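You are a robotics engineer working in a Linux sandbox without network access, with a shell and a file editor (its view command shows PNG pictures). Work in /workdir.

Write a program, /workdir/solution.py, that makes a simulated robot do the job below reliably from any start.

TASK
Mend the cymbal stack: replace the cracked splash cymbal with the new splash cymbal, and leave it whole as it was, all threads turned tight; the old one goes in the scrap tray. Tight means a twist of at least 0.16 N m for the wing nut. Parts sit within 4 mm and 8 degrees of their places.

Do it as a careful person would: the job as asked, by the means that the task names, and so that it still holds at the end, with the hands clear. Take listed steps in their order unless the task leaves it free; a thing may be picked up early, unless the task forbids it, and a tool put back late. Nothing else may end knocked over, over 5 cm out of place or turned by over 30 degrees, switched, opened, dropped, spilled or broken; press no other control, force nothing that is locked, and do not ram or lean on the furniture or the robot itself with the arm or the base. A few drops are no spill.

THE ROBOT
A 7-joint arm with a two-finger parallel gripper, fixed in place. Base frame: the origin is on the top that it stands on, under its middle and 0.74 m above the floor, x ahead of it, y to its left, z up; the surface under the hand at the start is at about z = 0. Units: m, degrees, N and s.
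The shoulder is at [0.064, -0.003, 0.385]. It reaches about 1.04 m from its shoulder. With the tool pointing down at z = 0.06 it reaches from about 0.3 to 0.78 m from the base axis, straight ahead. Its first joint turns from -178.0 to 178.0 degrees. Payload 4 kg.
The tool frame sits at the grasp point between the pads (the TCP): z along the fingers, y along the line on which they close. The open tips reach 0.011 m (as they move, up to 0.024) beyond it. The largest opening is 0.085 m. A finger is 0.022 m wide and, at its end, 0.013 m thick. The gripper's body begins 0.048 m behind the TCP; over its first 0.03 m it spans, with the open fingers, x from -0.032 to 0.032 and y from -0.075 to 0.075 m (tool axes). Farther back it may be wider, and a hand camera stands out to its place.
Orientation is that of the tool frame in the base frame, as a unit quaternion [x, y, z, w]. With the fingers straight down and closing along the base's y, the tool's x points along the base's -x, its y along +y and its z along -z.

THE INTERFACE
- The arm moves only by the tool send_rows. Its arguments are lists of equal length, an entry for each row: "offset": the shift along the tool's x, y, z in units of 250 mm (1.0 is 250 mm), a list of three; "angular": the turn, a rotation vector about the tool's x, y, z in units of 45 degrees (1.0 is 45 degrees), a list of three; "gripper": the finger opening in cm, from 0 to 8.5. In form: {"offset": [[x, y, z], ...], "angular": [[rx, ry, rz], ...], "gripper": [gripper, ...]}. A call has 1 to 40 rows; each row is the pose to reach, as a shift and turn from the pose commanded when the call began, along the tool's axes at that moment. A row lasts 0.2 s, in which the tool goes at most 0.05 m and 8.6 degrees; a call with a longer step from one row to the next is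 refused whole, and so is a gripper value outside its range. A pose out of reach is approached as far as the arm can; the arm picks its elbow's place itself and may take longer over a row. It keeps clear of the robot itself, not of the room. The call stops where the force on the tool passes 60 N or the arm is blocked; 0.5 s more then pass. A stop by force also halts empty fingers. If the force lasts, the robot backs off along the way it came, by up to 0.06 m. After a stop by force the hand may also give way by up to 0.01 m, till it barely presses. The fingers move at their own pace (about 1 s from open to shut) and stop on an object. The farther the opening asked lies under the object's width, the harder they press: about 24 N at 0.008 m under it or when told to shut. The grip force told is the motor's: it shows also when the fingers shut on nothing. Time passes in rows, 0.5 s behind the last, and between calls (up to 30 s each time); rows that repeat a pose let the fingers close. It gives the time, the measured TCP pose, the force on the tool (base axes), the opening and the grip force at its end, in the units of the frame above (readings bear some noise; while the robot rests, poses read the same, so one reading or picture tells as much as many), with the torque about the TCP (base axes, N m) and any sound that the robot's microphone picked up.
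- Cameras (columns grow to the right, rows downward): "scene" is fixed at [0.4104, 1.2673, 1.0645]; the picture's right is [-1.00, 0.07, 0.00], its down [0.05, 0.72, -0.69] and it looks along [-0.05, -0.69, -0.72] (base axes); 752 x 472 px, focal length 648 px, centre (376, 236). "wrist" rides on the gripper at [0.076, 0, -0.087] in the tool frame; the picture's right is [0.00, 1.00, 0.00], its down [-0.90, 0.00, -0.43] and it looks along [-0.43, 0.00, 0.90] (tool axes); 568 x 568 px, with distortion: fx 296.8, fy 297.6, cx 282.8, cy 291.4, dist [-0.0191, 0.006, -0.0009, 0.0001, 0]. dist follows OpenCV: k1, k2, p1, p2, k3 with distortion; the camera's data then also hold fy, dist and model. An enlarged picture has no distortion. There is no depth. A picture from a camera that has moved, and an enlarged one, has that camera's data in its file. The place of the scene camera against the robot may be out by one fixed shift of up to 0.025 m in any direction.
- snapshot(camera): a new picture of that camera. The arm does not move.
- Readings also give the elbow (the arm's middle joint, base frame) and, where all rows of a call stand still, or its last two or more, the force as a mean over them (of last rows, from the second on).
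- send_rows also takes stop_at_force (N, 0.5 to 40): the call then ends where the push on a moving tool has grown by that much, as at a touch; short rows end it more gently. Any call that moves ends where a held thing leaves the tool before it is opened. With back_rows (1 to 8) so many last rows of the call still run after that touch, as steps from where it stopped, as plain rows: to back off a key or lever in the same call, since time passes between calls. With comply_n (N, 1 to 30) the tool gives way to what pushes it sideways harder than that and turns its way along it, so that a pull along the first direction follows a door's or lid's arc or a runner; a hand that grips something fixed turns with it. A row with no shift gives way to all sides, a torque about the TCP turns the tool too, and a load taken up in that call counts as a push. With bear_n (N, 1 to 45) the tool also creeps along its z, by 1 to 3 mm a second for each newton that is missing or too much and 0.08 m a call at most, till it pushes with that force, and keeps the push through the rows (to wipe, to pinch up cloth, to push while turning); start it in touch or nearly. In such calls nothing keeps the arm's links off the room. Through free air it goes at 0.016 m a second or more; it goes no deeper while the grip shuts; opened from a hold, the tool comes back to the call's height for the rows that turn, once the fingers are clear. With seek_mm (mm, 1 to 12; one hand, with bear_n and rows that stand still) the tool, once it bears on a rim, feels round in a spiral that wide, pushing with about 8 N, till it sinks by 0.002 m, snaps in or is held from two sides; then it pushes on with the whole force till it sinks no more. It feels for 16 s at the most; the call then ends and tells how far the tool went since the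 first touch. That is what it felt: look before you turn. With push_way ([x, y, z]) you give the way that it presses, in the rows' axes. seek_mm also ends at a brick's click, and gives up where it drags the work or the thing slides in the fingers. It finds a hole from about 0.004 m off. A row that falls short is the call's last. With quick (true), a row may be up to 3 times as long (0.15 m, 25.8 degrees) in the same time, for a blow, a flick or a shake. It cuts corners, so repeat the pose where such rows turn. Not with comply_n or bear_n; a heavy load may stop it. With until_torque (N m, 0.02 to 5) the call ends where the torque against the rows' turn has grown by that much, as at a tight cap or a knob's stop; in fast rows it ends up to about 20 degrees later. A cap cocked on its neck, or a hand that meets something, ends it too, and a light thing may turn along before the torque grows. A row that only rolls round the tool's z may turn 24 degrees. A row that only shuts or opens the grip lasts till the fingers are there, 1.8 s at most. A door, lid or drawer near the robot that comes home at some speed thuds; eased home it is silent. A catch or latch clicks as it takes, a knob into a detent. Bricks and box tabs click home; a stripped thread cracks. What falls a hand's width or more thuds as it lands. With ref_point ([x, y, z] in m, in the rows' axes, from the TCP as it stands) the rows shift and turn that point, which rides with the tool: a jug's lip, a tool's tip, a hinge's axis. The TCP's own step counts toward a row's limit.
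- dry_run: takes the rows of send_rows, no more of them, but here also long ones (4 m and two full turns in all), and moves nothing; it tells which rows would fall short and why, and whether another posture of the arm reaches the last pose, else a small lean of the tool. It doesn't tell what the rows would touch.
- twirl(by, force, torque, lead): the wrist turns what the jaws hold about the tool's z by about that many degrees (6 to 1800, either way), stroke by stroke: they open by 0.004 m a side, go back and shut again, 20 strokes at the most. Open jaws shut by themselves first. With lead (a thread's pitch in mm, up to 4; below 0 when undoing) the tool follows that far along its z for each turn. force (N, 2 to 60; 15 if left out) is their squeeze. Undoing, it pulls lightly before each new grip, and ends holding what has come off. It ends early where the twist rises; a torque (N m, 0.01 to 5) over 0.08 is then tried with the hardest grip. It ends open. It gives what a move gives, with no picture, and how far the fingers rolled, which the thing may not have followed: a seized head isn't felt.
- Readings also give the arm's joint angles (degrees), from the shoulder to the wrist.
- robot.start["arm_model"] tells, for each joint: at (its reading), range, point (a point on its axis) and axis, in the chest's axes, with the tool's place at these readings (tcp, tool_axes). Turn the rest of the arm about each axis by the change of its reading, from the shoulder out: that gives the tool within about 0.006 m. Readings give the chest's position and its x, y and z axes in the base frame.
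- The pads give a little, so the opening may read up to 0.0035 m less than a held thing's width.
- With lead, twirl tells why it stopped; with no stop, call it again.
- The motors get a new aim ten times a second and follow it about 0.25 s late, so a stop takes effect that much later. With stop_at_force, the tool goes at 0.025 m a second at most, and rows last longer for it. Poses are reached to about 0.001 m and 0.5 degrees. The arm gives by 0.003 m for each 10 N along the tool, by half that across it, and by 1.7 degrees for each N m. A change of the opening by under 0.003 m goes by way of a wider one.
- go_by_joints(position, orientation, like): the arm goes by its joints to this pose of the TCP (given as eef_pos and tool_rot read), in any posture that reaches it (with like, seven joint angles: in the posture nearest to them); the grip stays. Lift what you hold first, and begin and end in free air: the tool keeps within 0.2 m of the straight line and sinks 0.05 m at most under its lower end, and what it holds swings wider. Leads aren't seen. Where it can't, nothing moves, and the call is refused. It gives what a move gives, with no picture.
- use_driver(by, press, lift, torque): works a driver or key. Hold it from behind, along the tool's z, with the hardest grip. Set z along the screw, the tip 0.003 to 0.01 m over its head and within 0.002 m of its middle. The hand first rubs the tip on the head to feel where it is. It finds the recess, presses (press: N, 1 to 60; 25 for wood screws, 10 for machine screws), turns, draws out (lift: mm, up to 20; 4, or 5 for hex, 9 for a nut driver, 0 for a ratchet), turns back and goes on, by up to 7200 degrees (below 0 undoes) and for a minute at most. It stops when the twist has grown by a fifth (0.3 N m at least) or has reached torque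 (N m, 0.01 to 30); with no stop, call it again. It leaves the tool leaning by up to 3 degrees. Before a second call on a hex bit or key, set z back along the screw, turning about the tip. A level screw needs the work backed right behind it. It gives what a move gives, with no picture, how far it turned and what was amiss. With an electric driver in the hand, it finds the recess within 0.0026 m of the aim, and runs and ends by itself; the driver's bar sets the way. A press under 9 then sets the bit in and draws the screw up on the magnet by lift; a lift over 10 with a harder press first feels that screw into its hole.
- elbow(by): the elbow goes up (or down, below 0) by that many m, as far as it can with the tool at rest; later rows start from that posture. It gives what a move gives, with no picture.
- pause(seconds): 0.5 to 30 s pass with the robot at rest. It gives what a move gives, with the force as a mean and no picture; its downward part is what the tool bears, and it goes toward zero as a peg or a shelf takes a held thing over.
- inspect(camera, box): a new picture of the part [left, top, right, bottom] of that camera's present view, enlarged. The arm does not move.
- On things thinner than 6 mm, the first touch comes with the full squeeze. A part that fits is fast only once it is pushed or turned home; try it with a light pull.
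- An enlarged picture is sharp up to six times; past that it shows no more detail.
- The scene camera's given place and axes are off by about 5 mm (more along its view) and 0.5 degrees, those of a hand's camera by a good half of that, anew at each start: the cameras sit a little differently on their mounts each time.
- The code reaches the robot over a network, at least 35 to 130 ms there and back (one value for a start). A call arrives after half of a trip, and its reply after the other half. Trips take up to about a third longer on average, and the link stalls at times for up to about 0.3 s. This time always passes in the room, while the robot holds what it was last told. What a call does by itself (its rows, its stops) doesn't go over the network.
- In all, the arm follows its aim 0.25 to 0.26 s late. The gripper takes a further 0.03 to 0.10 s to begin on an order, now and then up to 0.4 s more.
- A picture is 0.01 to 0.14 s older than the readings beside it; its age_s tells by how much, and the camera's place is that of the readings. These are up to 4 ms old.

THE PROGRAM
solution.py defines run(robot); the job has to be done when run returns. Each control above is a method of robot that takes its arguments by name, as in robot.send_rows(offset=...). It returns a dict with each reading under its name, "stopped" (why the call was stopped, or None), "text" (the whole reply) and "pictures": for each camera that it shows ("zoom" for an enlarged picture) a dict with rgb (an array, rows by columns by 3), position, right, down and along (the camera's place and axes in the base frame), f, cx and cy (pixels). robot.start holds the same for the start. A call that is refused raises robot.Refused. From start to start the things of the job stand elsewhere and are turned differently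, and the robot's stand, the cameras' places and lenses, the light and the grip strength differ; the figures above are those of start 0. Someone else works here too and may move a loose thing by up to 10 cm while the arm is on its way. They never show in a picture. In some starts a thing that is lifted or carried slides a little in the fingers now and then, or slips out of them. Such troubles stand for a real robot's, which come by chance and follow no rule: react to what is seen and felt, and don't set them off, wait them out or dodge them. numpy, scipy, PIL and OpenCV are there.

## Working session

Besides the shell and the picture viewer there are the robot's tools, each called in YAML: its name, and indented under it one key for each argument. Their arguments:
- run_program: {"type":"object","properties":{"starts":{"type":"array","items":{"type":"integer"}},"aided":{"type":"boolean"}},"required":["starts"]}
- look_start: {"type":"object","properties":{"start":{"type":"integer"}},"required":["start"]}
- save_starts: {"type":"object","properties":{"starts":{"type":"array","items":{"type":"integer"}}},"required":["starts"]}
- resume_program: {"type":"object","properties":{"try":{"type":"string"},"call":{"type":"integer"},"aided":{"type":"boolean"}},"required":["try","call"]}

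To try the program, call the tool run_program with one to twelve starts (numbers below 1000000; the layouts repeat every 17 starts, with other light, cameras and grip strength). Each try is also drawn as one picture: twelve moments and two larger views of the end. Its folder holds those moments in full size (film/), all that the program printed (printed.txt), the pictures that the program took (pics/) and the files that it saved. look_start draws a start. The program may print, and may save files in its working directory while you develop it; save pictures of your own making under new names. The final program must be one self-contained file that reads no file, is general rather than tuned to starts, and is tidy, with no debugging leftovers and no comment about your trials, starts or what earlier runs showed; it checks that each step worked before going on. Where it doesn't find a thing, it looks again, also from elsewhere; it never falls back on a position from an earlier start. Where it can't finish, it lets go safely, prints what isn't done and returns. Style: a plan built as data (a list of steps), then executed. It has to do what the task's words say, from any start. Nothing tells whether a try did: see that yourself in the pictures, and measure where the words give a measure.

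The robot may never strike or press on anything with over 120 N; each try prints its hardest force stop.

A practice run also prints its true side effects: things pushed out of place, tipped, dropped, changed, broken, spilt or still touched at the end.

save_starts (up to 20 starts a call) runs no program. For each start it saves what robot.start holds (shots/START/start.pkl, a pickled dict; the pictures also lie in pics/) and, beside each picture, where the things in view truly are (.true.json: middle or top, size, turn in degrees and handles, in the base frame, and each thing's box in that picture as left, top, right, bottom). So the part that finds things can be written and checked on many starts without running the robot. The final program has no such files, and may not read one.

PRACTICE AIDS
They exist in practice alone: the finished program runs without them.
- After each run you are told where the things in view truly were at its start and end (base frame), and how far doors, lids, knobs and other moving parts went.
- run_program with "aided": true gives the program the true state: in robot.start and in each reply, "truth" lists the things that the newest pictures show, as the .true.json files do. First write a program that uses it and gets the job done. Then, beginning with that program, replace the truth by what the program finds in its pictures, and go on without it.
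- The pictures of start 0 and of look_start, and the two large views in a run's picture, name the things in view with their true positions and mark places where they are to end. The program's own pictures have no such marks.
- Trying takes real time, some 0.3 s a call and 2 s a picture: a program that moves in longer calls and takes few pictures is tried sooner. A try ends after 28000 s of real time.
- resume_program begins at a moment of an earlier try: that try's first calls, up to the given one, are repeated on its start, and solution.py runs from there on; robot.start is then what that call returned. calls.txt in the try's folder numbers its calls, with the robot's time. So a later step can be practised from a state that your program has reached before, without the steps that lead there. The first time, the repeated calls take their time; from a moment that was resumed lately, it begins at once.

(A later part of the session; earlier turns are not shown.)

run_program:
  starts: [51,52,53,54,55,56,57,58,59,60,61,62]
  aided: true

```text
start 51: the program ran to its end; ended at 676 s after 354 calls; force stops 0; side effects: none; picture: runs/024_start51/film.png
truly, at the start (base frame, m): cymbal stand middle [0.361, 0.389, 0.075], turned -135.0 degrees; new splash cymbal middle [0.248, 0.198, 0.074], turned -150.0 degrees; cup chime middle [0.361, 0.389, 0.131], turned -135.0 degrees; cymbal felt middle [0.361, 0.389, 0.129], turned -135.0 degrees; wing nut middle [0.361, 0.389, 0.147], turned -135.0 degrees; cracked splash cymbal middle [0.361, 0.389, 0.101], turned -135.0 degrees; scrap tray top [0.601, 0.491, 0.004], turned -138.0 degrees; cymbal holder middle [0.248, 0.198, 0.046], turned -150.0 degrees; scrap tray middle [0.601, 0.491, 0.013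], turned -138.0 degrees; cymbal leaflet middle [0.339, 0.0, 0.133], turned -135.0 degrees
truly, at the end (base frame, m): cymbal stand middle [0.361, 0.389, 0.075], turned -135.0 degrees; new splash cymbal middle [0.361, 0.388, 0.101], turned -118.0 degrees; cup chime middle [0.36, 0.39, 0.131], turned -132.0 degrees; cymbal felt middle [0.361, 0.389, 0.129], turned -132.0 degrees; wing nut middle [0.361, 0.389, 0.147], turned -76.0 degrees; cracked splash cymbal middle [0.617, 0.486, 0.013], turned -126.0 degrees; scrap tray top [0.601, 0.491, 0.004], turned -138.0 degrees; cymbal holder middle [0.248, 0.198, 0.046], turned -150.0 degrees; scrap tray middle [0.601, 0.491, 0.013], turned -138.0 degrees
Done.

start 52: the program ran to its end; ended at 634 s after 321 calls; force stops 0; side effects: none; picture: runs/024_start52/film.png
truly, at the start (base frame, m): cymbal stand middle [0.389, -0.36, 0.075], turned 135.0 degrees; new splash cymbal middle [0.251, -0.172, 0.074], turned 130.0 degrees; cup chime middle [0.389, -0.361, 0.131], turned 135.0 degrees; cymbal felt middle [0.389, -0.361, 0.129], turned 135.0 degrees; wing nut middle [0.389, -0.36, 0.147], turned 135.0 degrees; cracked splash cymbal middle [0.389, -0.36, 0.101], turned 135.0 degrees; scrap tray top [0.488, -0.587, 0.004], turned 135.0 degrees; cymbal leaflet middle [0.018, -0.349, 0.133], turned 133.0 degrees
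truly, at the end (base frame, m): cymbal stand middle [0.389, -0.36, 0.075], turned 135.0 degrees; new splash cymbal middle [0.389, -0.361, 0.101], turned 157.0 degrees; cup chime middle [0.39, -0.36, 0.131], turned 135.0 degrees; cymbal felt middle [0.389, -0.361, 0.129], turned 135.0 degrees; wing nut middle [0.389, -0.36, 0.147], turned -130.0 degrees; cracked splash cymbal middle [0.475, -0.599, 0.013], turned 132.0 degrees; scrap tray top [0.488, -0.587, 0.004], turned 135.0 degrees; scrap tray middle [0.488, -0.587, 0.013], turned 135.0 degrees; cymbal holder middle [0.251, -0.172, 0.046], turned 130.0 degrees
Done.

start 53: the program ran to its end; ended at 698 s after 384 calls; force stops 0; side effects: none; picture: runs/024_start53/film.png
truly, at the start (base frame, m): cymbal stand middle [0.361, 0.389, 0.075], turned -135.0 degrees; new splash cymbal middle [0.221, 0.231, 0.074], turned -126.0 degrees; cup chime middle [0.361, 0.389, 0.131], turned -135.0 degrees; cymbal felt middle [0.361, 0.389, 0.129], turned -135.0 degrees; wing nut middle [0.361, 0.389, 0.147], turned -135.0 degrees; cracked splash cymbal middle [0.361, 0.389, 0.101], turned -135.0 degrees; scrap tray top [0.633, 0.469, 0.004], turned -138.0 degrees; cymbal holder middle [0.221, 0.231, 0.046], turned -126.0 degrees
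truly, at the end (base frame, m): cymbal stand middle [0.36, 0.388, 0.075], turned -135.0 degrees; new splash cymbal middle [0.361, 0.388, 0.101], turned -83.0 degrees; cup chime middle [0.359, 0.388, 0.131], turned -135.0 degrees; cymbal felt middle [0.36, 0.388, 0.129], turned -135.0 degrees; wing nut middle [0.36, 0.388, 0.147], turned -142.0 degrees; cracked splash cymbal middle [0.646, 0.461, 0.013], turned -126.0 degrees; scrap tray top [0.633, 0.469, 0.004], turned -138.0 degrees; cymbal holder middle [0.221, 0.231, 0.046], turned -126.0 degrees; cymbal leaflet middle [0.365, 0.054, 0.133], turned -137.0 degrees; scrap tray middle [0.633, 0.469, 0.013], turned -138.0 degrees
Done.

start 54: the program ran to its end; ended at 699 s after 376 calls; force stops 0; side effects: none; picture: runs/024_start54/film.png
truly, at the start (base frame, m): cymbal stand middle [0.361, 0.389, 0.075], turned -135.0 degrees; new splash cymbal middle [0.265, 0.222, 0.074], turned -124.0 degrees; cup chime middle [0.361, 0.389, 0.131], turned -135.0 degrees; cymbal felt middle [0.361, 0.389, 0.129], turned -135.0 degrees; wing nut middle [0.361, 0.389, 0.147], turned -135.0 degrees; cracked splash cymbal middle [0.361, 0.389, 0.101], turned -135.0 degrees; scrap tray top [0.632, 0.5, 0.004], turned -145.0 degrees; cymbal holder middle [0.265, 0.222, 0.046], turned -124.0 degrees; cymbal leaflet middle [0.353, 0.014, 0.133], turned -135.0 degrees
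truly, at the end (base frame, m): cymbal stand middle [0.361, 0.389, 0.075], turned -135.0 degrees; new splash cymbal middle [0.361, 0.389, 0.101], turned -87.0 degrees; cup chime middle [0.361, 0.388, 0.131], turned -145.0 degrees; cymbal felt middle [0.361, 0.388, 0.129], turned -145.0 degrees; wing nut middle [0.361, 0.389, 0.147], turned -101.0 degrees; cracked splash cymbal middle [0.645, 0.499, 0.013], turned -115.0 degrees; scrap tray top [0.632, 0.5, 0.004], turned -145.0 degrees; cymbal holder middle [0.265, 0.222, 0.046], turned -123.0 degrees; scrap tray middle [0.632, 0.5, 0.013], turned -145.0 degrees; cymbal leaflet middle [0.353, 0.014, 0.133], turned -135.0 degrees
Done.

start 55: the program ran to its end; ended at 687 s after 380 calls; force stops 0; side effects: none; picture: runs/024_start55/film.png
truly, at the start (base frame, m): cymbal stand middle [0.361, 0.389, 0.075], turned -135.0 degrees; new splash cymbal middle [0.185, 0.302, 0.074], turned -139.0 degrees; cymbal felt middle [0.361, 0.389, 0.115], turned -135.0 degrees; cup chime middle [0.361, 0.389, 0.131], turned -135.0 degrees; cymbal felt middle [0.361, 0.389, 0.129], turned -135.0 degrees; wing nut middle [0.361, 0.389, 0.147], turned -135.0 degrees; cracked splash cymbal middle [0.361, 0.389, 0.101], turned -135.0 degrees; scrap tray top [0.631, 0.48, 0.004], turned -135.0 degrees; cymbal leaflet middle [0.373, 0.043, 0.133], turned -131.0 degrees; scrap tray middle [0.631, 0.48, 0.013], turned -135.0 degrees; cymbal holder middle [0.185, 0.302, 0.046], turned -139.0 degrees
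truly, at the end (base frame, m): cymbal stand middle [0.36, 0.389, 0.075], turned -135.0 degrees; new splash cymbal middle [0.36, 0.389, 0.101], turned -115.0 degrees; cymbal felt middle [0.36, 0.389, 0.115], turned -120.0 degrees; cup chime middle [0.36, 0.388, 0.131], turned -130.0 degrees; cymbal felt middle [0.36, 0.389, 0.129], turned -130.0 degrees; wing nut middle [0.36, 0.389, 0.147], turned -147.0 degrees; cracked splash cymbal middle [0.647, 0.476, 0.013], turned -119.0 degrees; scrap tray top [0.631, 0.48, 0.004], turned -135.0 degrees; cymbal holder middle [0.185, 0.302, 0.046], turned -139.0 degrees; scrap tray middle [0.631, 0.48, 0.013], turned -135.0 degrees; cymbal leaflet middle [0.373, 0.043, 0.133], turned -131.0 degrees
Done.

start 56: the program ran to its end; ended at 1028 s after 825 calls; force stops 0; side effects: none; picture: runs/024_start56/film.png
truly, at the start (base frame, m): cymbal stand middle [0.396, 0.353, 0.075], turned -135.0 degrees; new splash cymbal middle [0.297, 0.186, 0.074], turned -153.0 degrees; cup chime middle [0.396, 0.353, 0.131], turned -135.0 degrees; cymbal felt middle [0.396, 0.353, 0.129], turned -135.0 degrees; wing nut middle [0.396, 0.353, 0.147], turned -135.0 degrees; cracked splash cymbal middle [0.396, 0.353, 0.101], turned -135.0 degrees; scrap tray top [0.63, 0.449, 0.004], turned -135.0 degrees
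truly, at the end (base frame, m): cymbal stand middle [0.396, 0.353, 0.075], turned -135.0 degrees; new splash cymbal middle [0.396, 0.354, 0.101], turned -118.0 degrees; cymbal felt middle [0.396, 0.353, 0.115], turned -170.0 degrees; cup chime middle [0.644, 0.195, 0.01], turned -135.0 degrees; cymbal felt middle [0.645, 0.194, 0.008], turned -138.0 degrees; wing nut middle [0.546, 0.228, 0.012], turned -112.0 degrees; cracked splash cymbal middle [0.646, 0.439, 0.013], turned -135.0 degrees; scrap tray top [0.63, 0.449, 0.004], turned -135.0 degrees; scrap tray middle [0.63, 0.449, 0.013], turned -135.0 degrees; cymbal holder middle [0.297, 0.186, 0.046], turned -153.0 degrees; cymbal leaflet middle [0.368, -0.046, 0.133], turned -134.0 degrees
put the chime back with the top felt: the chime does not go over the rod
put the chime back with the top felt: the chime does not go over the rod
put the chime back with the top felt: the chime does not go over the rod
put the chime back with the top felt: the chime does not go over the rod
put the chime back with the top felt: the chime does not go over the rod
Not done: put the chime back with the top felt; set the wing nut on the rod; start it on its thread; turn the wing nut tight; see that the stack is whole

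start 57: the program ran to its end; ended at 481 s after 245 calls; force stops 0; side effects: none; picture: runs/024_start57/film.png
truly, at the start (base frame, m): cymbal stand middle [0.389, -0.361, 0.075], turned 135.0 degrees; new splash cymbal middle [0.211, -0.232, 0.074], turned 107.0 degrees; cup chime middle [0.389, -0.361, 0.131], turned 135.0 degrees; cymbal felt middle [0.389, -0.361, 0.129], turned 135.0 degrees; wing nut middle [0.389, -0.361, 0.147], turned 135.0 degrees; cracked splash cymbal middle [0.389, -0.361, 0.101], turned 135.0 degrees; scrap tray top [0.488, -0.587, 0.004], turned 135.0 degrees; cymbal leaflet middle [-0.009, -0.326, 0.133], turned 136.0 degrees; cymbal holder middle [0.211, -0.232, 0.046], turned 107.0 degrees
truly, at the end (base frame, m): cymbal stand middle [0.389, -0.361, 0.075], turned 135.0 degrees; new splash cymbal middle [0.388, -0.361, 0.101], turned 133.0 degrees; cymbal felt middle [0.199, -0.478, 0.006], turned 164.0 degrees; cup chime middle [0.565, -0.409, 0.01], turned 162.0 degrees; cymbal felt middle [0.564, -0.41, 0.008], turned 162.0 degrees; wing nut middle [0.264, -0.537, 0.012], turned -112.0 degrees; cracked splash cymbal middle [0.484, -0.604, 0.013], turned 163.0 degrees; scrap tray top [0.488, -0.587, 0.004], turned 135.0 degrees; cymbal leaflet middle [-0.009, -0.326, 0.133], turned 136.0 degrees; cymbal holder middle [0.211, -0.232, 0.046], turned 107.0 degrees; scrap tray middle [0.488, -0.587, 0.013], turned 135.0 degrees
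put the middle felt back: the fingers missed the middle felt
put the middle felt back: no clear way for the arm
put the middle felt back: no clear way for the arm
put the middle felt back: no clear way for the arm
put the middle felt back: no clear way for the arm
Not done: put the middle felt back; put the chime back with the top felt; set the wing nut on the rod; start it on its thread; turn the wing nut tight; see that the stack is whole

start 58: the program ran to its end; ended at 848 s after 530 calls; force stops 0; side effects: none; picture: runs/024_start58/film.png
truly, at the start (base frame, m): cymbal stand middle [0.354, -0.325, 0.075], turned 135.0 degrees; new splash cymbal middle [0.181, -0.215, 0.074], turned 157.0 degrees; cup chime middle [0.354, -0.325, 0.131], turned 135.0 degrees; cymbal felt middle [0.354, -0.325, 0.129], turned 135.0 degrees; wing nut middle [0.354, -0.325, 0.147], turned 135.0 degrees; cracked splash cymbal middle [0.354, -0.325, 0.101], turned 135.0 degrees; scrap tray top [0.456, -0.58, 0.004], turned 126.0 degrees; cymbal leaflet middle [-0.035, -0.302, 0.133], turned 134.0 degrees; cymbal holder middle [0.181, -0.215, 0.046], turned 157.0 degrees
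truly, at the end (base frame, m): cymbal stand middle [0.354, -0.325, 0.075], turned 135.0 degrees; new splash cymbal middle [0.355, -0.325, 0.101], turned -177.0 degrees; cup chime middle [0.354, -0.324, 0.131], turned 145.0 degrees; cymbal felt middle [0.354, -0.325, 0.129], turned 143.0 degrees; wing nut middle [0.354, -0.325, 0.147], turned 167.0 degrees; cracked splash cymbal middle [0.448, -0.596, 0.013], turned 132.0 degrees; scrap tray top [0.456, -0.58, 0.004], turned 126.0 degrees; cymbal holder middle [0.181, -0.215, 0.046], turned 157.0 degrees; scrap tray middle [0.456, -0.58, 0.013], turned 126.0 degrees
set the wing nut on the rod: the wing nut does not go over the rod
Done.

start 59: the program ran to its end; ended at 691 s after 373 calls; force stops 0; side effects: none; picture: runs/024_start59/film.png
truly, at the start (base frame, m): cymbal stand middle [0.53, 0.02, 0.075], turned 180.0 degrees; new splash cymbal middle [0.309, 0.043, 0.074], turned -178.0 degrees; cymbal felt middle [0.53, 0.02, 0.115], turned -180.0 degrees; cup chime middle [0.53, 0.02, 0.131], turned -180.0 degrees; cymbal felt middle [0.53, 0.02, 0.129], turned 180.0 degrees; wing nut middle [0.53, 0.02, 0.147], turned 180.0 degrees; cracked splash cymbal middle [0.53, 0.02, 0.101], turned -180.0 degrees; scrap tray top [0.785, -0.118, 0.004], turned -176.0 degrees; cymbal leaflet middle [0.298, -0.225, 0.133], turned 180.0 degrees; cymbal holder middle [0.309, 0.043, 0.046], turned -178.0 degrees; scrap tray middle [0.785, -0.118, 0.013], turned -176.0 degrees
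truly, at the end (base frame, m): cymbal stand middle [0.53, 0.02, 0.075], turned 180.0 degrees; new splash cymbal middle [0.531, 0.02, 0.101], turned -148.0 degrees; cymbal felt middle [0.53, 0.02, 0.115], turned -45.0 degrees; cup chime middle [0.53, 0.021, 0.131], turned -175.0 degrees; cymbal felt middle [0.53, 0.02, 0.129], turned -175.0 degrees; wing nut middle [0.53, 0.02, 0.147], turned 166.0 degrees; cracked splash cymbal middle [0.796, -0.134, 0.013], turned -176.0 degrees; scrap tray top [0.785, -0.118, 0.004], turned -176.0 degrees; cymbal holder middle [0.309, 0.043, 0.046], turned -178.0 degrees; cymbal leaflet middle [0.298, -0.225, 0.133], turned 180.0 degrees; scrap tray middle [0.785, -0.118, 0.013], turned -176.0 degrees
Done.

start 60: the program ran to its end; ended at 852 s after 525 calls; force stops 0; side effects: none; picture: runs/024_start60/film.png
truly, at the start (base frame, m): cymbal stand middle [0.361, 0.389, 0.075], turned -135.0 degrees; new splash cymbal middle [0.191, 0.284, 0.074], turned -157.0 degrees; cup chime middle [0.361, 0.389, 0.131], turned -135.0 degrees; cymbal felt middle [0.361, 0.389, 0.129], turned -135.0 degrees; wing nut middle [0.361, 0.389, 0.147], turned -135.0 degrees; cracked splash cymbal middle [0.361, 0.389, 0.101], turned -135.0 degrees; scrap tray top [0.636, 0.474, 0.004], turned -125.0 degrees; cymbal holder middle [0.191, 0.284, 0.046], turned -157.0 degrees; cymbal leaflet middle [0.359, 0.076, 0.133], turned -132.0 degrees
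truly, at the end (base frame, m): cymbal stand middle [0.361, 0.389, 0.075], turned -135.0 degrees; new splash cymbal middle [0.36, 0.389, 0.101], turned -130.0 degrees; cup chime middle [0.36, 0.389, 0.131], turned -139.0 degrees; cymbal felt middle [0.361, 0.388, 0.129], turned -139.0 degrees; wing nut middle [0.361, 0.389, 0.147], turned -30.0 degrees; cracked splash cymbal middle [0.653, 0.47, 0.013], turned -120.0 degrees; scrap tray top [0.636, 0.474, 0.004], turned -125.0 degrees; cymbal holder middle [0.191, 0.284, 0.046], turned -157.0 degrees; cymbal leaflet middle [0.359, 0.076, 0.133], turned -132.0 degrees; scrap tray middle [0.636, 0.474, 0.013], turned -125.0 degrees
set the wing nut on the rod: the wing nut does not go over the rod
Done.

start 61: the program ran to its end; ended at 313 s after 143 calls; force stops 0; side effects: stack splash old is still touched; picture: runs/024_start61/film.png
truly, at the start (base frame, m): cymbal stand middle [0.12, 0.47, 0.075], turned 90.0 degrees; new splash cymbal middle [0.124, 0.703, 0.074], turned 74.0 degrees; cup chime middle [0.12, 0.47, 0.131], turned 90.0 degrees; cymbal felt middle [0.12, 0.47, 0.129], turned 90.0 degrees; wing nut middle [0.12, 0.47, 0.147], turned 90.0 degrees; cracked splash cymbal middle [0.12, 0.47, 0.101], turned 90.0 degrees; scrap tray top [0.03, 0.24, 0.004], turned 90.0 degrees
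truly, at the end (base frame, m): cymbal stand middle [0.12, 0.47, 0.075], turned 90.0 degrees; cymbal felt middle [0.12, 0.469, 0.101], turned 90.0 degrees; new splash cymbal middle [0.124, 0.703, 0.074], turned 74.0 degrees; cymbal felt middle [0.22, 0.32, 0.006], turned 150.0 degrees; cup chime middle [-0.15, 0.418, 0.01], turned 112.0 degrees; cymbal felt middle [-0.151, 0.419, 0.008], turned 112.0 degrees; wing nut middle [-0.054, 0.471, 0.012], turned -157.0 degrees; cracked splash cymbal middle [0.12, 0.469, 0.181], turned 91.0 degrees; scrap tray top [0.03, 0.24, 0.004], turned 90.0 degrees; scrap tray middle [0.03, 0.24, 0.013], turned 90.0 degrees; cymbal holder middle [0.124, 0.703, 0.046], turned 74.0 degrees; cymbal leaflet middle [-0.105, 0.768, 0.133], turned 97.0 degrees
put the cracked splash in the scrap tray: no clear way for the arm
put the cracked splash in the scrap tray: no clear way for the arm
put the cracked splash in the scrap tray: no clear way for the arm
put the cracked splash in the scrap tray: no clear way for the arm
put the cracked splash in the scrap tray: no clear way for the arm
^^^^^^^^^^^^^^^^^
  File "solution.py", line 1545, in let_go
    self.park()
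    ~~~~~~~~~^^
  File "solution.py", line 1233, in park
    return self.lay(self.arm.go(stations), "table")
                    ~~~~~~~~~~~^^^^^^^^^^
  File "solution.py", line 1651, in go
    t = _time.process_time(); r = _go(self, *a, **k); spy.f.write(f'   go cost {r.cost:.1f} of {len(a[0])} cpu {_time.process_time()-t:.1f}\n'); return r
                                  ~~~^^^^^^^^^^^^^^^
  File "solution.py", line 386, in go
    for station in self.planner.rank(stations, self.joints, ignore)[:6]:
                   ~~~~~~~~~~~~~~~~~^^^^^^^^^^^^^^^^^^^^^^^^^^^^^^^
  File "solution.py", line 251, in rank
    first, miss = self.chain.postures(places[:, 0], axes[:, 0], swivels)
                                      ~~~~~~^^^^^^
IndexError: too many indices for array: array is 1-dimensional, but 2 were indexed

start 62: the program ran to its end; ended at 729 s after 376 calls; force stops 0; side effects: none; picture: runs/024_start62/film.png
truly, at the start (base frame, m): cymbal stand middle [0.318, -0.36, 0.075], turned 135.0 degrees; new splash cymbal middle [0.184, -0.219, 0.074], turned 137.0 degrees; cup chime middle [0.318, -0.361, 0.131], turned 135.0 degrees; cymbal felt middle [0.318, -0.361, 0.129], turned 135.0 degrees; wing nut middle [0.318, -0.36, 0.147], turned 135.0 degrees; cracked splash cymbal middle [0.318, -0.36, 0.101], turned 135.0 degrees; scrap tray top [0.41, -0.632, 0.004], turned 140.0 degrees
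truly, at the end (base frame, m): cymbal stand middle [0.318, -0.361, 0.075], turned 135.0 degrees; new splash cymbal middle [0.319, -0.36, 0.101], turned 162.0 degrees; cup chime middle [0.319, -0.36, 0.131], turned 134.0 degrees; cymbal felt middle [0.318, -0.361, 0.129], turned 134.0 degrees; wing nut middle [0.318, -0.361, 0.147], turned -134.0 degrees; cracked splash cymbal middle [0.411, -0.648, 0.013], turned 159.0 degrees; scrap tray top [0.41, -0.632, 0.004], turned 140.0 degrees; cymbal holder middle [0.184, -0.219, 0.046], turned 137.0 degrees; cymbal leaflet middle [-0.012, -0.347, 0.133], turned 141.0 degrees; scrap tray middle [0.41, -0.632, 0.013], turned 140.0 degrees
Done.
```

```bash
cd /workdir; ls; ls dev src; wc -l src/*.py; cat src/a_head.py src/b_motion.py
```

```text
dev
pics
runs
shots
solution.py
src
start0
v
dev:
base.py
build.sh
collect.py
ed.py
lib.py
mont.py
mounts.pkl
ortho.py
pics.py
probe.py
sum.py
t1.py
t10.py
t11.py
t12.py
t13.py
t14.py
t15.py
t16.py
t17.py
t18.py
t19.py
t2.py
t20.py
t21.py
t22.py
t23.py
t24.py
t25.py
t26.py
t27.py
t28.py
t29.py
t3.py
t30.py
t4.py
t5.py
t6.py
t7.py
t8.py
t9.py
t_keys.py
tr.sh

src:
a_head.py
b_motion.py
c_view.py
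d_find.py
e_parts.py
f_job.py
   92 src/a_head.py
  317 src/b_motion.py
  174 src/c_view.py
  161 src/d_find.py
  180 src/e_parts.py
  675 src/f_job.py
 1599 total
"""Mend the cymbal stack: swap the cracked splash for the new one and screw the stack up again.

The nut and the felt are handled from above.  The cymbals are wider than the jaws, so they are
pinched by the rim with the hand on its side; the top felt rides along in the cup of the chime.
Units: m, degrees, N, N m.  Heights of parts are given above the table.
"""
import dataclasses
import itertools
import math
from dataclasses import dataclass

import cv2
import numpy as np
from scipy import ndimage
from scipy.spatial.transform import Rotation

UP = np.array([0.0, 0.0, 1.0])

# The parts.
SPLASH_RADIUS, SPLASH_HEIGHT = 0.076, 0.017
CHIME_RADIUS, CHIME_HEIGHT, CHIME_FOOT = 0.054, 0.020, 0.0205
FELT_RADIUS, FELT_HEIGHT, FELT_BORE = 0.019, 0.012, 0.00525
HUB_RADIUS, HUB_HEIGHT, NUT_BORE = 0.011, 0.016, 0.0045
WING_RADIUS, WING_THICKNESS, NUT_HEIGHT = 0.025, 0.0044, 0.023
SHEET = 0.0015
TRAY_HALF, TRAY_FLOOR, TRAY_RIM = 0.098, 0.004, 0.026
CHART_HEIGHT = 0.28

# The heights at which their bores begin, and the rod.
HOLDER_SEAT, SPLASH_SEAT, FELT_SEAT, CHIME_SEAT, NUT_SEAT = 0.0805, 0.1075, 0.109, 0.121, 0.136
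HOLDER_TOP, THREAD_TOP, ROD_TOP = 0.091, 0.144, 0.150
STAND_TIERS = [(0.06, 0.016), (0.021, SPLASH_SEAT), (0.005, ROD_TOP)]
HOLDER_TIERS = [(0.05, 0.016), (0.019, HOLDER_SEAT), (0.005, HOLDER_TOP)]
THREAD_PITCH = 0.00125
TIGHT = 0.16

# The robot: its hand in tool axes, and its own stand in the base frame.
TIP_REACH = 0.0235
HAND_SPHERES = np.array([
    [0, 0, -0.115, 0.044], [0, 0, -0.075, 0.038], [0, 0.05, -0.055, 0.022], [0, -0.05, -0.055, 0.022],
    [0, 0.038, -0.012, 0.016], [0, -0.038, -0.012, 0.016], [0, 0, 0.008, 0.018],
    [0.08, 0, -0.098, 0.03], [-0.06, 0, -0.11, 0.03], [0.05, 0.02, -0.165, 0.032], [0.05, -0.02, -0.165, 0.032]])
PLATFORM = np.array([[-0.09, -0.11, 0.068], [0.12, 0.218, 0.102]])
POSTS = [(np.array([-0.058, 0.169]), 0.035, 0.07, 2.0), (np.array([-0.058, 0.169]), 0.085, 0.6, 2.0),
         (np.array([0.064, 0.0]), 0.05, 0.07, 0.15), (np.zeros(2), 0.11, -1.0, 0.07)]


class Trouble(Exception):
    """A step did not work out."""


class Slipped(Trouble):
    """The part is no longer in the fingers."""


# ----------------------------------------------------------------------------------------------
# Geometry

def ahead(heading):
    return np.array([math.cos(math.radians(heading)), math.sin(math.radians(heading)), 0.0])


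def heading_of(vector):
    return math.degrees(math.atan2(vector[1], vector[0]))


def at(place, z):
    return np.array([place[0], place[1], z])


def apart(a, b):
    return math.hypot(a[0] - b[0], a[1] - b[1])


def turn(vector):
    return Rotation.from_rotvec(vector, degrees=True).as_matrix()


def facing(heading, pitch=90.0, side=1):
    """Tool axes with the fingers pitched down along a heading, closing in that upright plane."""
    cos, sin = math.cos(math.radians(pitch)), math.sin(math.radians(pitch))
    z = ahead(heading) * cos - UP * sin
    y = side * (ahead(heading) * sin + UP * cos)
    return np.column_stack([np.cross(y, z), y, z])


def outside(*gaps):
    """Signed distance to a prism, from the signed distances along its separate directions."""
    gaps = np.stack(np.broadcast_arrays(*gaps))
    return np.linalg.norm(np.maximum(gaps, 0), axis=0) + np.minimum(gaps.max(0), 0)


# ----------------------------------------------------------------------------------------------
# Kinematics and planning

class Chain:
    """The arm's kinematics, for many postures at once."""

    def __init__(self, start):
        model, chest = start["arm_model"], np.array(start["chest position"])
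        self.zero = np.array(model["at"])
        self.limits = np.array(model["range"])
        self.points = np.array(model["point"]) + chest
        self.hinges = np.array(model["axis"]) / np.linalg.norm(model["axis"], axis=1)[:, None]
        self.tcp = np.array(model["tcp"]) + chest
        self.axes = np.array(model["tool_axes"]).T
        joints, _, tcp, axes = (value[0] for value in self.frames(np.zeros((1, 7))))
        self.shoulder, self.upright = at(joints[0], joints[1, 2]), axes
        self.upper, self.fore, self.hand = np.diff([joints[1, 2], joints[3, 2], joints[5, 2], tcp[2]])

    def frames(self, q):
        """Joint points, joint axes, TCP and tool axes of each posture."""
        rot, shift = np.tile(np.eye(3), (len(q), 1, 1)), np.zeros((len(q), 3))
        joints, hinges = [], []
        for i in range(7):
            joints.append(rot @ self.points[i] + shift)
            hinges.append(rot @ self.hinges[i])
            rot = rot @ turn((q[:, i] - self.zero[i])[:, None] * self.hinges[i])
            shift = joints[-1] - rot @ self.points[i]
        return np.stack(joints, 1), np.stack(hinges, 1), rot @ self.tcp + shift, rot @ self.axes

    def follow(self, q, places, axes, rounds=4):
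        """The nearest postures that reach the poses, and by how much they miss."""
        for _ in range(rounds):
            joints, hinges, tcp, tool = self.frames(q)
            twist = Rotation.from_matrix(axes @ tool.transpose(0, 2, 1)).as_rotvec()
            miss = np.hstack([places - tcp, 0.3 * twist])
            jac = np.concatenate([np.cross(hinges, tcp[:, None] - joints), 0.3 * hinges], axis=2)
            pull = np.linalg.solve(jac.transpose(0, 2, 1) @ jac + 1e-4 * np.eye(6), miss[..., None])
            q = q + np.clip(np.degrees(jac @ pull)[..., 0], -25, 25)
        return q, np.linalg.norm(miss, axis=1)

    def postures(self, places, axes, swivels):
        """Elbow-up postures for the poses, with the elbow swung aside by the given angles."""
        line = places - self.hand * axes[:, :, 2] - self.shoulder
        span = np.linalg.norm(line, axis=1)
        line /= span[:, None]
        span = np.clip(span, 0.15, self.upper + self.fore - 0.005)
        lift = np.arccos((self.upper ** 2 + span ** 2 - self.fore ** 2) / (2 * self.upper * span))
        bend = 180 - np.degrees(np.arccos((self.upper ** 2 + self.fore ** 2 - span ** 2) / (2 * self.upper * self.fore)))
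        hinge = np.cross(UP, line)
        hinge = Rotation.from_rotvec(line * np.radians(swivels)[:, None]).apply(hinge / np.linalg.norm(hinge, axis=1)[:, None])
        upper = Rotation.from_rotvec(-hinge * lift[:, None]).apply(line)
        arm = np.stack([np.cross(hinge, upper), hinge, upper], axis=2)
        wrist = (arm @ turn(bend[:, None] * np.array([0, 1.0, 0]))).transpose(0, 2, 1) @ axes @ self.upright.T
        q = np.column_stack([self.euler(arm) * [1, 1, -1], bend, self.euler(wrist) * [-1, 1, -1]])
        return self.follow(q, places, axes)

    @staticmethod
    def euler(m):
        return np.degrees(np.column_stack([np.arctan2(m[:, 1, 2], m[:, 0, 2]), np.arccos(np.clip(m[:, 2, 2], -1, 1)),
                                           np.arctan2(m[:, 2, 1], -m[:, 2, 0])]))

    def slack(self, q):
        """Degrees left to the nearest joint limit."""
        return np.minimum(q - self.limits[:, 0], self.limits[:, 1] - q).min(axis=1)

    def spheres(self, q, load):
        """Centres and radii of spheres round the links, then round the hand and its load."""
        joints, _, tcp, tool = self.frames(q)
        links = [(1, 3, 0.056, (0.25, 0.45, 0.65, 0.82, 1)), (3, 5, 0.05, (0.2, 0.4, 0.6, 0.8, 1)), (5, 6, 0.045, (0.3, 0.6, 0.9))]
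        centres = [joints[:, a] + k * (joints[:, b] - joints[:, a]) for a, b, _, ks in links for k in ks]
        radii = [radius for _, _, radius, ks in links for _ in ks]
        hand = np.vstack([HAND_SPHERES, load])
        centres = np.concatenate([np.stack(centres, 1), tcp[:, None] + hand[:, :3] @ tool.transpose(0, 2, 1)], axis=1)
        return centres, np.r_[radii, hand[:, 3]], len(radii)


class Room:
    """What the arm must keep clear of, and where the table is free."""

    CELL = 0.005

    def __init__(self):
        self.things = {}
        self.tray = self.wall = None
        self.cells = self.table_margin = self.tall_distance = self.unseen = None

    def chart(self, cells, table, floor, tall):
        """Takes in a map of bare table, open floor and tall things; away from the floor, a wall is taken to run along the table."""
        spots = cells[table]
        normal = min((ahead(heading)[:2] for heading in range(180)), key=lambda way: np.ptp(spots @ way))
        beyond = np.sign((cells - spots.mean(0)) @ normal)
        normal *= 1 if beyond[tall].sum() >= beyond[floor].sum() else -1
        self.cells, self.wall = cells, (normal, (spots @ normal).max())
        self.table_margin = ndimage.distance_transform_edt(table) * self.CELL
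        self.tall_distance = ndimage.distance_transform_edt(~tall) * self.CELL if tall.any() else np.ones(tall.shape)
        self.unseen = ndimage.uniform_filter((~table & ~floor).astype(float), 15)

    def note(self, name, place, tiers):
        """Takes in a round thing as tiers of (radius, top)."""
        self.things[name] = [(np.array(place[:2]), radius, -1.0, top) for radius, top in tiers]

    def lookup(self, grid, points):
        cells = (points[..., :2] - self.cells[0, 0]) / self.CELL
        return ndimage.map_coordinates(grid, [cells[..., 1], cells[..., 0]], order=1, mode="nearest")

    def off_tray(self, points):
        centre, heading = self.tray
        local = np.abs((points[..., :2] - centre) @ turn(UP * heading)[:2, :2]) - TRAY_HALF
        return outside(local[..., 0], local[..., 1])

    def distance(self, points, ignore=()):
        """Distance from each point to the nearest obstacle other than the table."""
        z = points[..., 2]
        gaps = [outside(*np.moveaxis(np.abs(points - PLATFORM.mean(0)) - np.ptp(PLATFORM, axis=0) / 2, -1, 0))]
        for centre, radius, foot, top in sum((tiers for name, tiers in self.things.items() if name not in ignore), POSTS):
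            gaps.append(outside(np.linalg.norm(points[..., :2] - centre, axis=-1) - radius, np.maximum(foot - z, z - top)))
        if self.tray is not None and "tray" not in ignore:
            gaps.append(outside(self.off_tray(points), z - TRAY_RIM))
        if self.tall_distance is not None:
            gaps.append(outside(self.lookup(self.tall_distance, points), z - CHART_HEIGHT))
        if self.wall is not None:
            gaps.append(self.wall[1] - points[..., :2] @ self.wall[0])
        return np.min(gaps, axis=0)


@dataclass
class Station:
    """One way to do a bit of work: the poses that the hand passes, the first one in free air."""
    poses: list
    way: object = None
    cost: float = 0.0
    posture: np.ndarray = None


class Planner:
    """Chooses among stations and finds joint paths between them."""

    SWIVELS = (0, -12, 12, -25, 25, -40, 40)

    def __init__(self, chain, room):
        self.chain, self.room = chain, room
        self.load = np.zeros((0, 4))
        self.bumps = []

    def clearance(self, q, ignore=None):
        """Least gap of each posture; at work (ignore given) the hand may be at the table and the ignored things."""
        centres, radii, links = self.chain.spheres(q, self.load)
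        gaps = np.minimum(self.room.distance(centres), centres[..., 2]) - radii
        if ignore is not None:
            gaps[:, links:] = self.room.distance(centres[:, links:], ignore) - radii[links:]
        return gaps.min(axis=1)

    def rank(self, stations, now, ignore=()):
        """The stations that the arm can work at, each with its best posture, the best first."""
        count = len(self.SWIVELS)
        places = np.repeat([[pose[0] for pose in station.poses] for station in stations], count, axis=0)
        axes = np.repeat([[pose[1] for pose in station.poses] for station in stations], count, axis=0)
        swivels = np.tile(self.SWIVELS, len(stations))
        first, miss = self.chain.postures(places[:, 0], axes[:, 0], swivels)
        q, gap, slack, wrist = first, self.clearance(first), self.chain.slack(first), np.abs(first[:, 5])
        for i in range(1, places.shape[1]):
            swing = Rotation.from_matrix(axes[:, i] @ axes[:, i - 1].transpose(0, 2, 1)).as_rotvec(degrees=True)
            for k in (0.5, 1.0):
                place = places[:, i - 1] + k * (places[:, i] - places[:, i - 1])
                q, off = self.chain.follow(q, place, turn(k * swing) @ axes[:, i - 1])
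                miss, gap = np.maximum(miss, off), np.minimum(gap, self.clearance(q, ignore))
                slack, wrist = np.minimum(slack, self.chain.slack(q)), np.minimum(wrist, np.abs(q[:, 5]))
        cost = (np.repeat([station.cost for station in stations], count) + (np.maximum(0.045 - gap, 0) / 0.02) ** 2
                + (np.maximum(15 - slack, 0) / 8) ** 2 + (np.maximum(25 - wrist, 0) / 12) ** 2
                + (swivels / 35) ** 2 + np.abs(first - now).max(axis=1) / 300)
        wrists = places - self.chain.hand * axes[..., 2]
        for bump in self.bumps:
            cost += 30 * np.exp(-(np.linalg.norm(wrists - bump, axis=2).min(axis=1) / 0.15) ** 2)
        if self.room.unseen is not None:
            cost += 2 * (self.room.lookup(self.room.unseen, wrists) * (wrists[..., 2] < 0.3)).max(axis=1)
        cost[(miss > 0.002) | (gap < -0.004) | (slack < 0)] = np.inf
        ranked = []
        for i, station in enumerate(stations):
            best = i * count + np.argmin(cost[i * count:(i + 1) * count])
            if np.isfinite(cost[best]):
                ranked.append(Station(station.poses, station.way, cost[best], first[best]))
        return sorted(ranked, key=lambda station: station.cost)

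    def sweep(self, station):
        """Spheres (x, y, z, radius) round all that the arm passes at a station."""
        q, spheres = station.posture[None], []
        for place, axes in station.poses:
            q = self.chain.follow(q, place[None], axes[None], rounds=8)[0]
            centres, radii, _ = self.chain.spheres(q, self.load)
            spheres.append(np.c_[centres[0], radii])
        return np.vstack(spheres)

    def path(self, start, goal, level=None):
        """Postures that lead from one to the other in the clear; a tool direction given as level stays near upright."""
        ends = np.array([start, goal])
        need = min(0.02, self.clearance(ends).min() - 0.004)
        _, _, places, axes = self.chain.frames(ends)

        def fit(route):
            q = np.vstack([np.linspace(a, b, int(np.abs(a - b).max() / 2) + 2) for a, b in zip(route, route[1:])])
            tipped = level is not None and (self.chain.frames(q)[3] @ level)[:, 2].min() < math.cos(math.radians(28))
            return not tipped and self.chain.slack(np.array(route[1:])).min() >= 0 and self.clearance(q).min() >= need

        routes = [[start, goal]]
        for height in (0.26, 0.32, 0.38, 0.44):
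            raised = np.column_stack([places[:, :2], np.maximum(places[:, 2], height)])
            a, b = self.chain.follow(ends, raised, axes, rounds=8)[0]
            routes += [[start, a, goal], [start, b, goal], [start, a, b, goal]]
        scatter = np.random.default_rng(0).normal(size=(150, 7)) * np.linspace(5, 30, 150)[:, None]
        routes += [[start, via, goal] for via in ends.mean(0) + scatter]
        return next((route[1:] for route in routes if fit(route)), None)


# ----------------------------------------------------------------------------------------------
# Moving

class Arm:
    """Moves in the base frame; place and axes are what was commanded, tcp and tool what is measured."""

    def __init__(self, robot, planner):
        self.robot, self.planner = robot, planner
        self.read(robot.start)
        self.place, self.axes = self.tcp, self.tool
        self.opening = 0.0 if self.squeeze > 5 else min(self.gap, 0.085)

    def read(self, reply):
        self.tcp, self.tool = np.array(reply["eef_pos"]), Rotation.from_quat(reply["tool_rot"]).as_matrix()
        self.force, self.torque = np.array(reply.get("mean force", reply["ft_force"])), np.array(reply["torque"])
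        self.gap, self.squeeze = reply["finger_gap"], reply["gripper_force"]
        self.joints = np.array(reply["joint angles"])
        return reply

    def finish(self, reply, place, axes):
        """Takes in the reply to a move; True where the move ran to its end."""
        self.read(reply)
        why = reply["stopped"] or ""
        short = "out of reach" in reply["text"]
        if "asked" in why and np.allclose(axes, self.axes):
            way = place - self.place
            self.place = self.place + way * np.clip((self.tcp - self.place) @ way / max(way @ way, 1e-9), 0, 1)
        else:
            self.place, self.axes = (self.tcp, self.tool) if why or short else (place, axes)
        if "left the tool" in why:
            raise Slipped("the part left the fingers")
        if why and "asked" not in why:
            self.planner.bumps.append(self.tcp - self.planner.chain.hand * self.tool[:, 2])
            raise Trouble(why)
        if short and np.linalg.norm(place - self.tcp) > 0.004 and not why:
            raise Trouble("a pose was out of reach")
        return not why

    def send(self, rows, **options):
        """Runs rows of (place, axes, opening)."""
        for i in range(0, len(rows), 40):
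            batch = rows[i:i + 40]
            reply = self.robot.send_rows(
                offset=[(self.axes.T @ (place - self.place) / 0.25).tolist() for place, _, _ in batch],
                angular=[(Rotation.from_matrix(self.axes.T @ axes).as_rotvec(degrees=True) / 45).tolist() for _, axes, _ in batch],
                gripper=[100 * float(opening) for _, _, opening in batch], **options)
            self.opening = batch[-1][2]
            if not self.finish(reply, *batch[-1][:2]):
                return False
        return True

    def line(self, place, axes=None, opening=None, step=0.03, angle=8.0):
        """Rows from the commanded pose straight to another."""
        axes = self.axes if axes is None else axes
        opening = self.opening if opening is None else opening
        swing = Rotation.from_matrix(self.axes.T @ axes).as_rotvec(degrees=True)
        count = max(1, math.ceil(max(np.linalg.norm(place - self.place) / step, np.linalg.norm(swing) / angle)))
        return [(self.place + k * (place - self.place), self.axes @ turn(k * swing), opening)
                for k in np.arange(1, count + 1) / count]

    def move(self, place, axes=None, opening=None, step=0.03, angle=8.0, rest=0, **options):
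        rows = self.line(place, axes, opening, step, angle)
        return self.send(rows + rows[-1:] * rest, **options)

    def shift(self, by, **options):
        return self.move(self.place + by, **options)

    def grip(self, opening):
        self.move(self.place, opening=opening, rest=1)

    def settle(self, target, point=np.zeros(3), within=0.0005, tries=5):
        """Works the play out of the joints until a point that rides with the tool is at the target."""
        for _ in range(tries):
            miss = target - self.tcp - self.tool @ point
            if np.linalg.norm(miss * [1, 1, 0.5]) < within:
                break
            self.shift(miss * (1.0 if np.linalg.norm(miss) > 0.003 else 0.65))

    def go(self, stations, ignore=(), level=None):
        """Goes to the first pose of the best station that it finds a way to, and returns that station."""
        for station in self.planner.rank(stations, self.joints, ignore)[:6]:
            route = self.planner.path(self.joints, station.posture, level)
            if route is not None:
                self.travel(route, station.poses[0])
                return station
        raise Trouble("no clear way for the arm")

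    def travel(self, route, pose):
        legs, last = [], self.joints
        for posture in route:
            count = math.ceil((np.abs(posture - last) / [45, 45, 60, 45, 90, 60, 360]).max() + 1e-6)
            legs += list(np.linspace(last, posture, count + 1)[1:])
            last = posture
        _, _, places, axes = self.planner.chain.frames(np.array(legs))
        places[-1], axes[-1] = pose
        for posture, place, tool in zip(legs, places, axes):
            try:
                reply = self.robot.go_by_joints(position=place.tolist(), like=posture.tolist(),
                                                orientation=Rotation.from_matrix(tool).as_quat().tolist())
                self.finish(reply, place, tool)
            except self.robot.Refused:
                self.move(place, tool)
```

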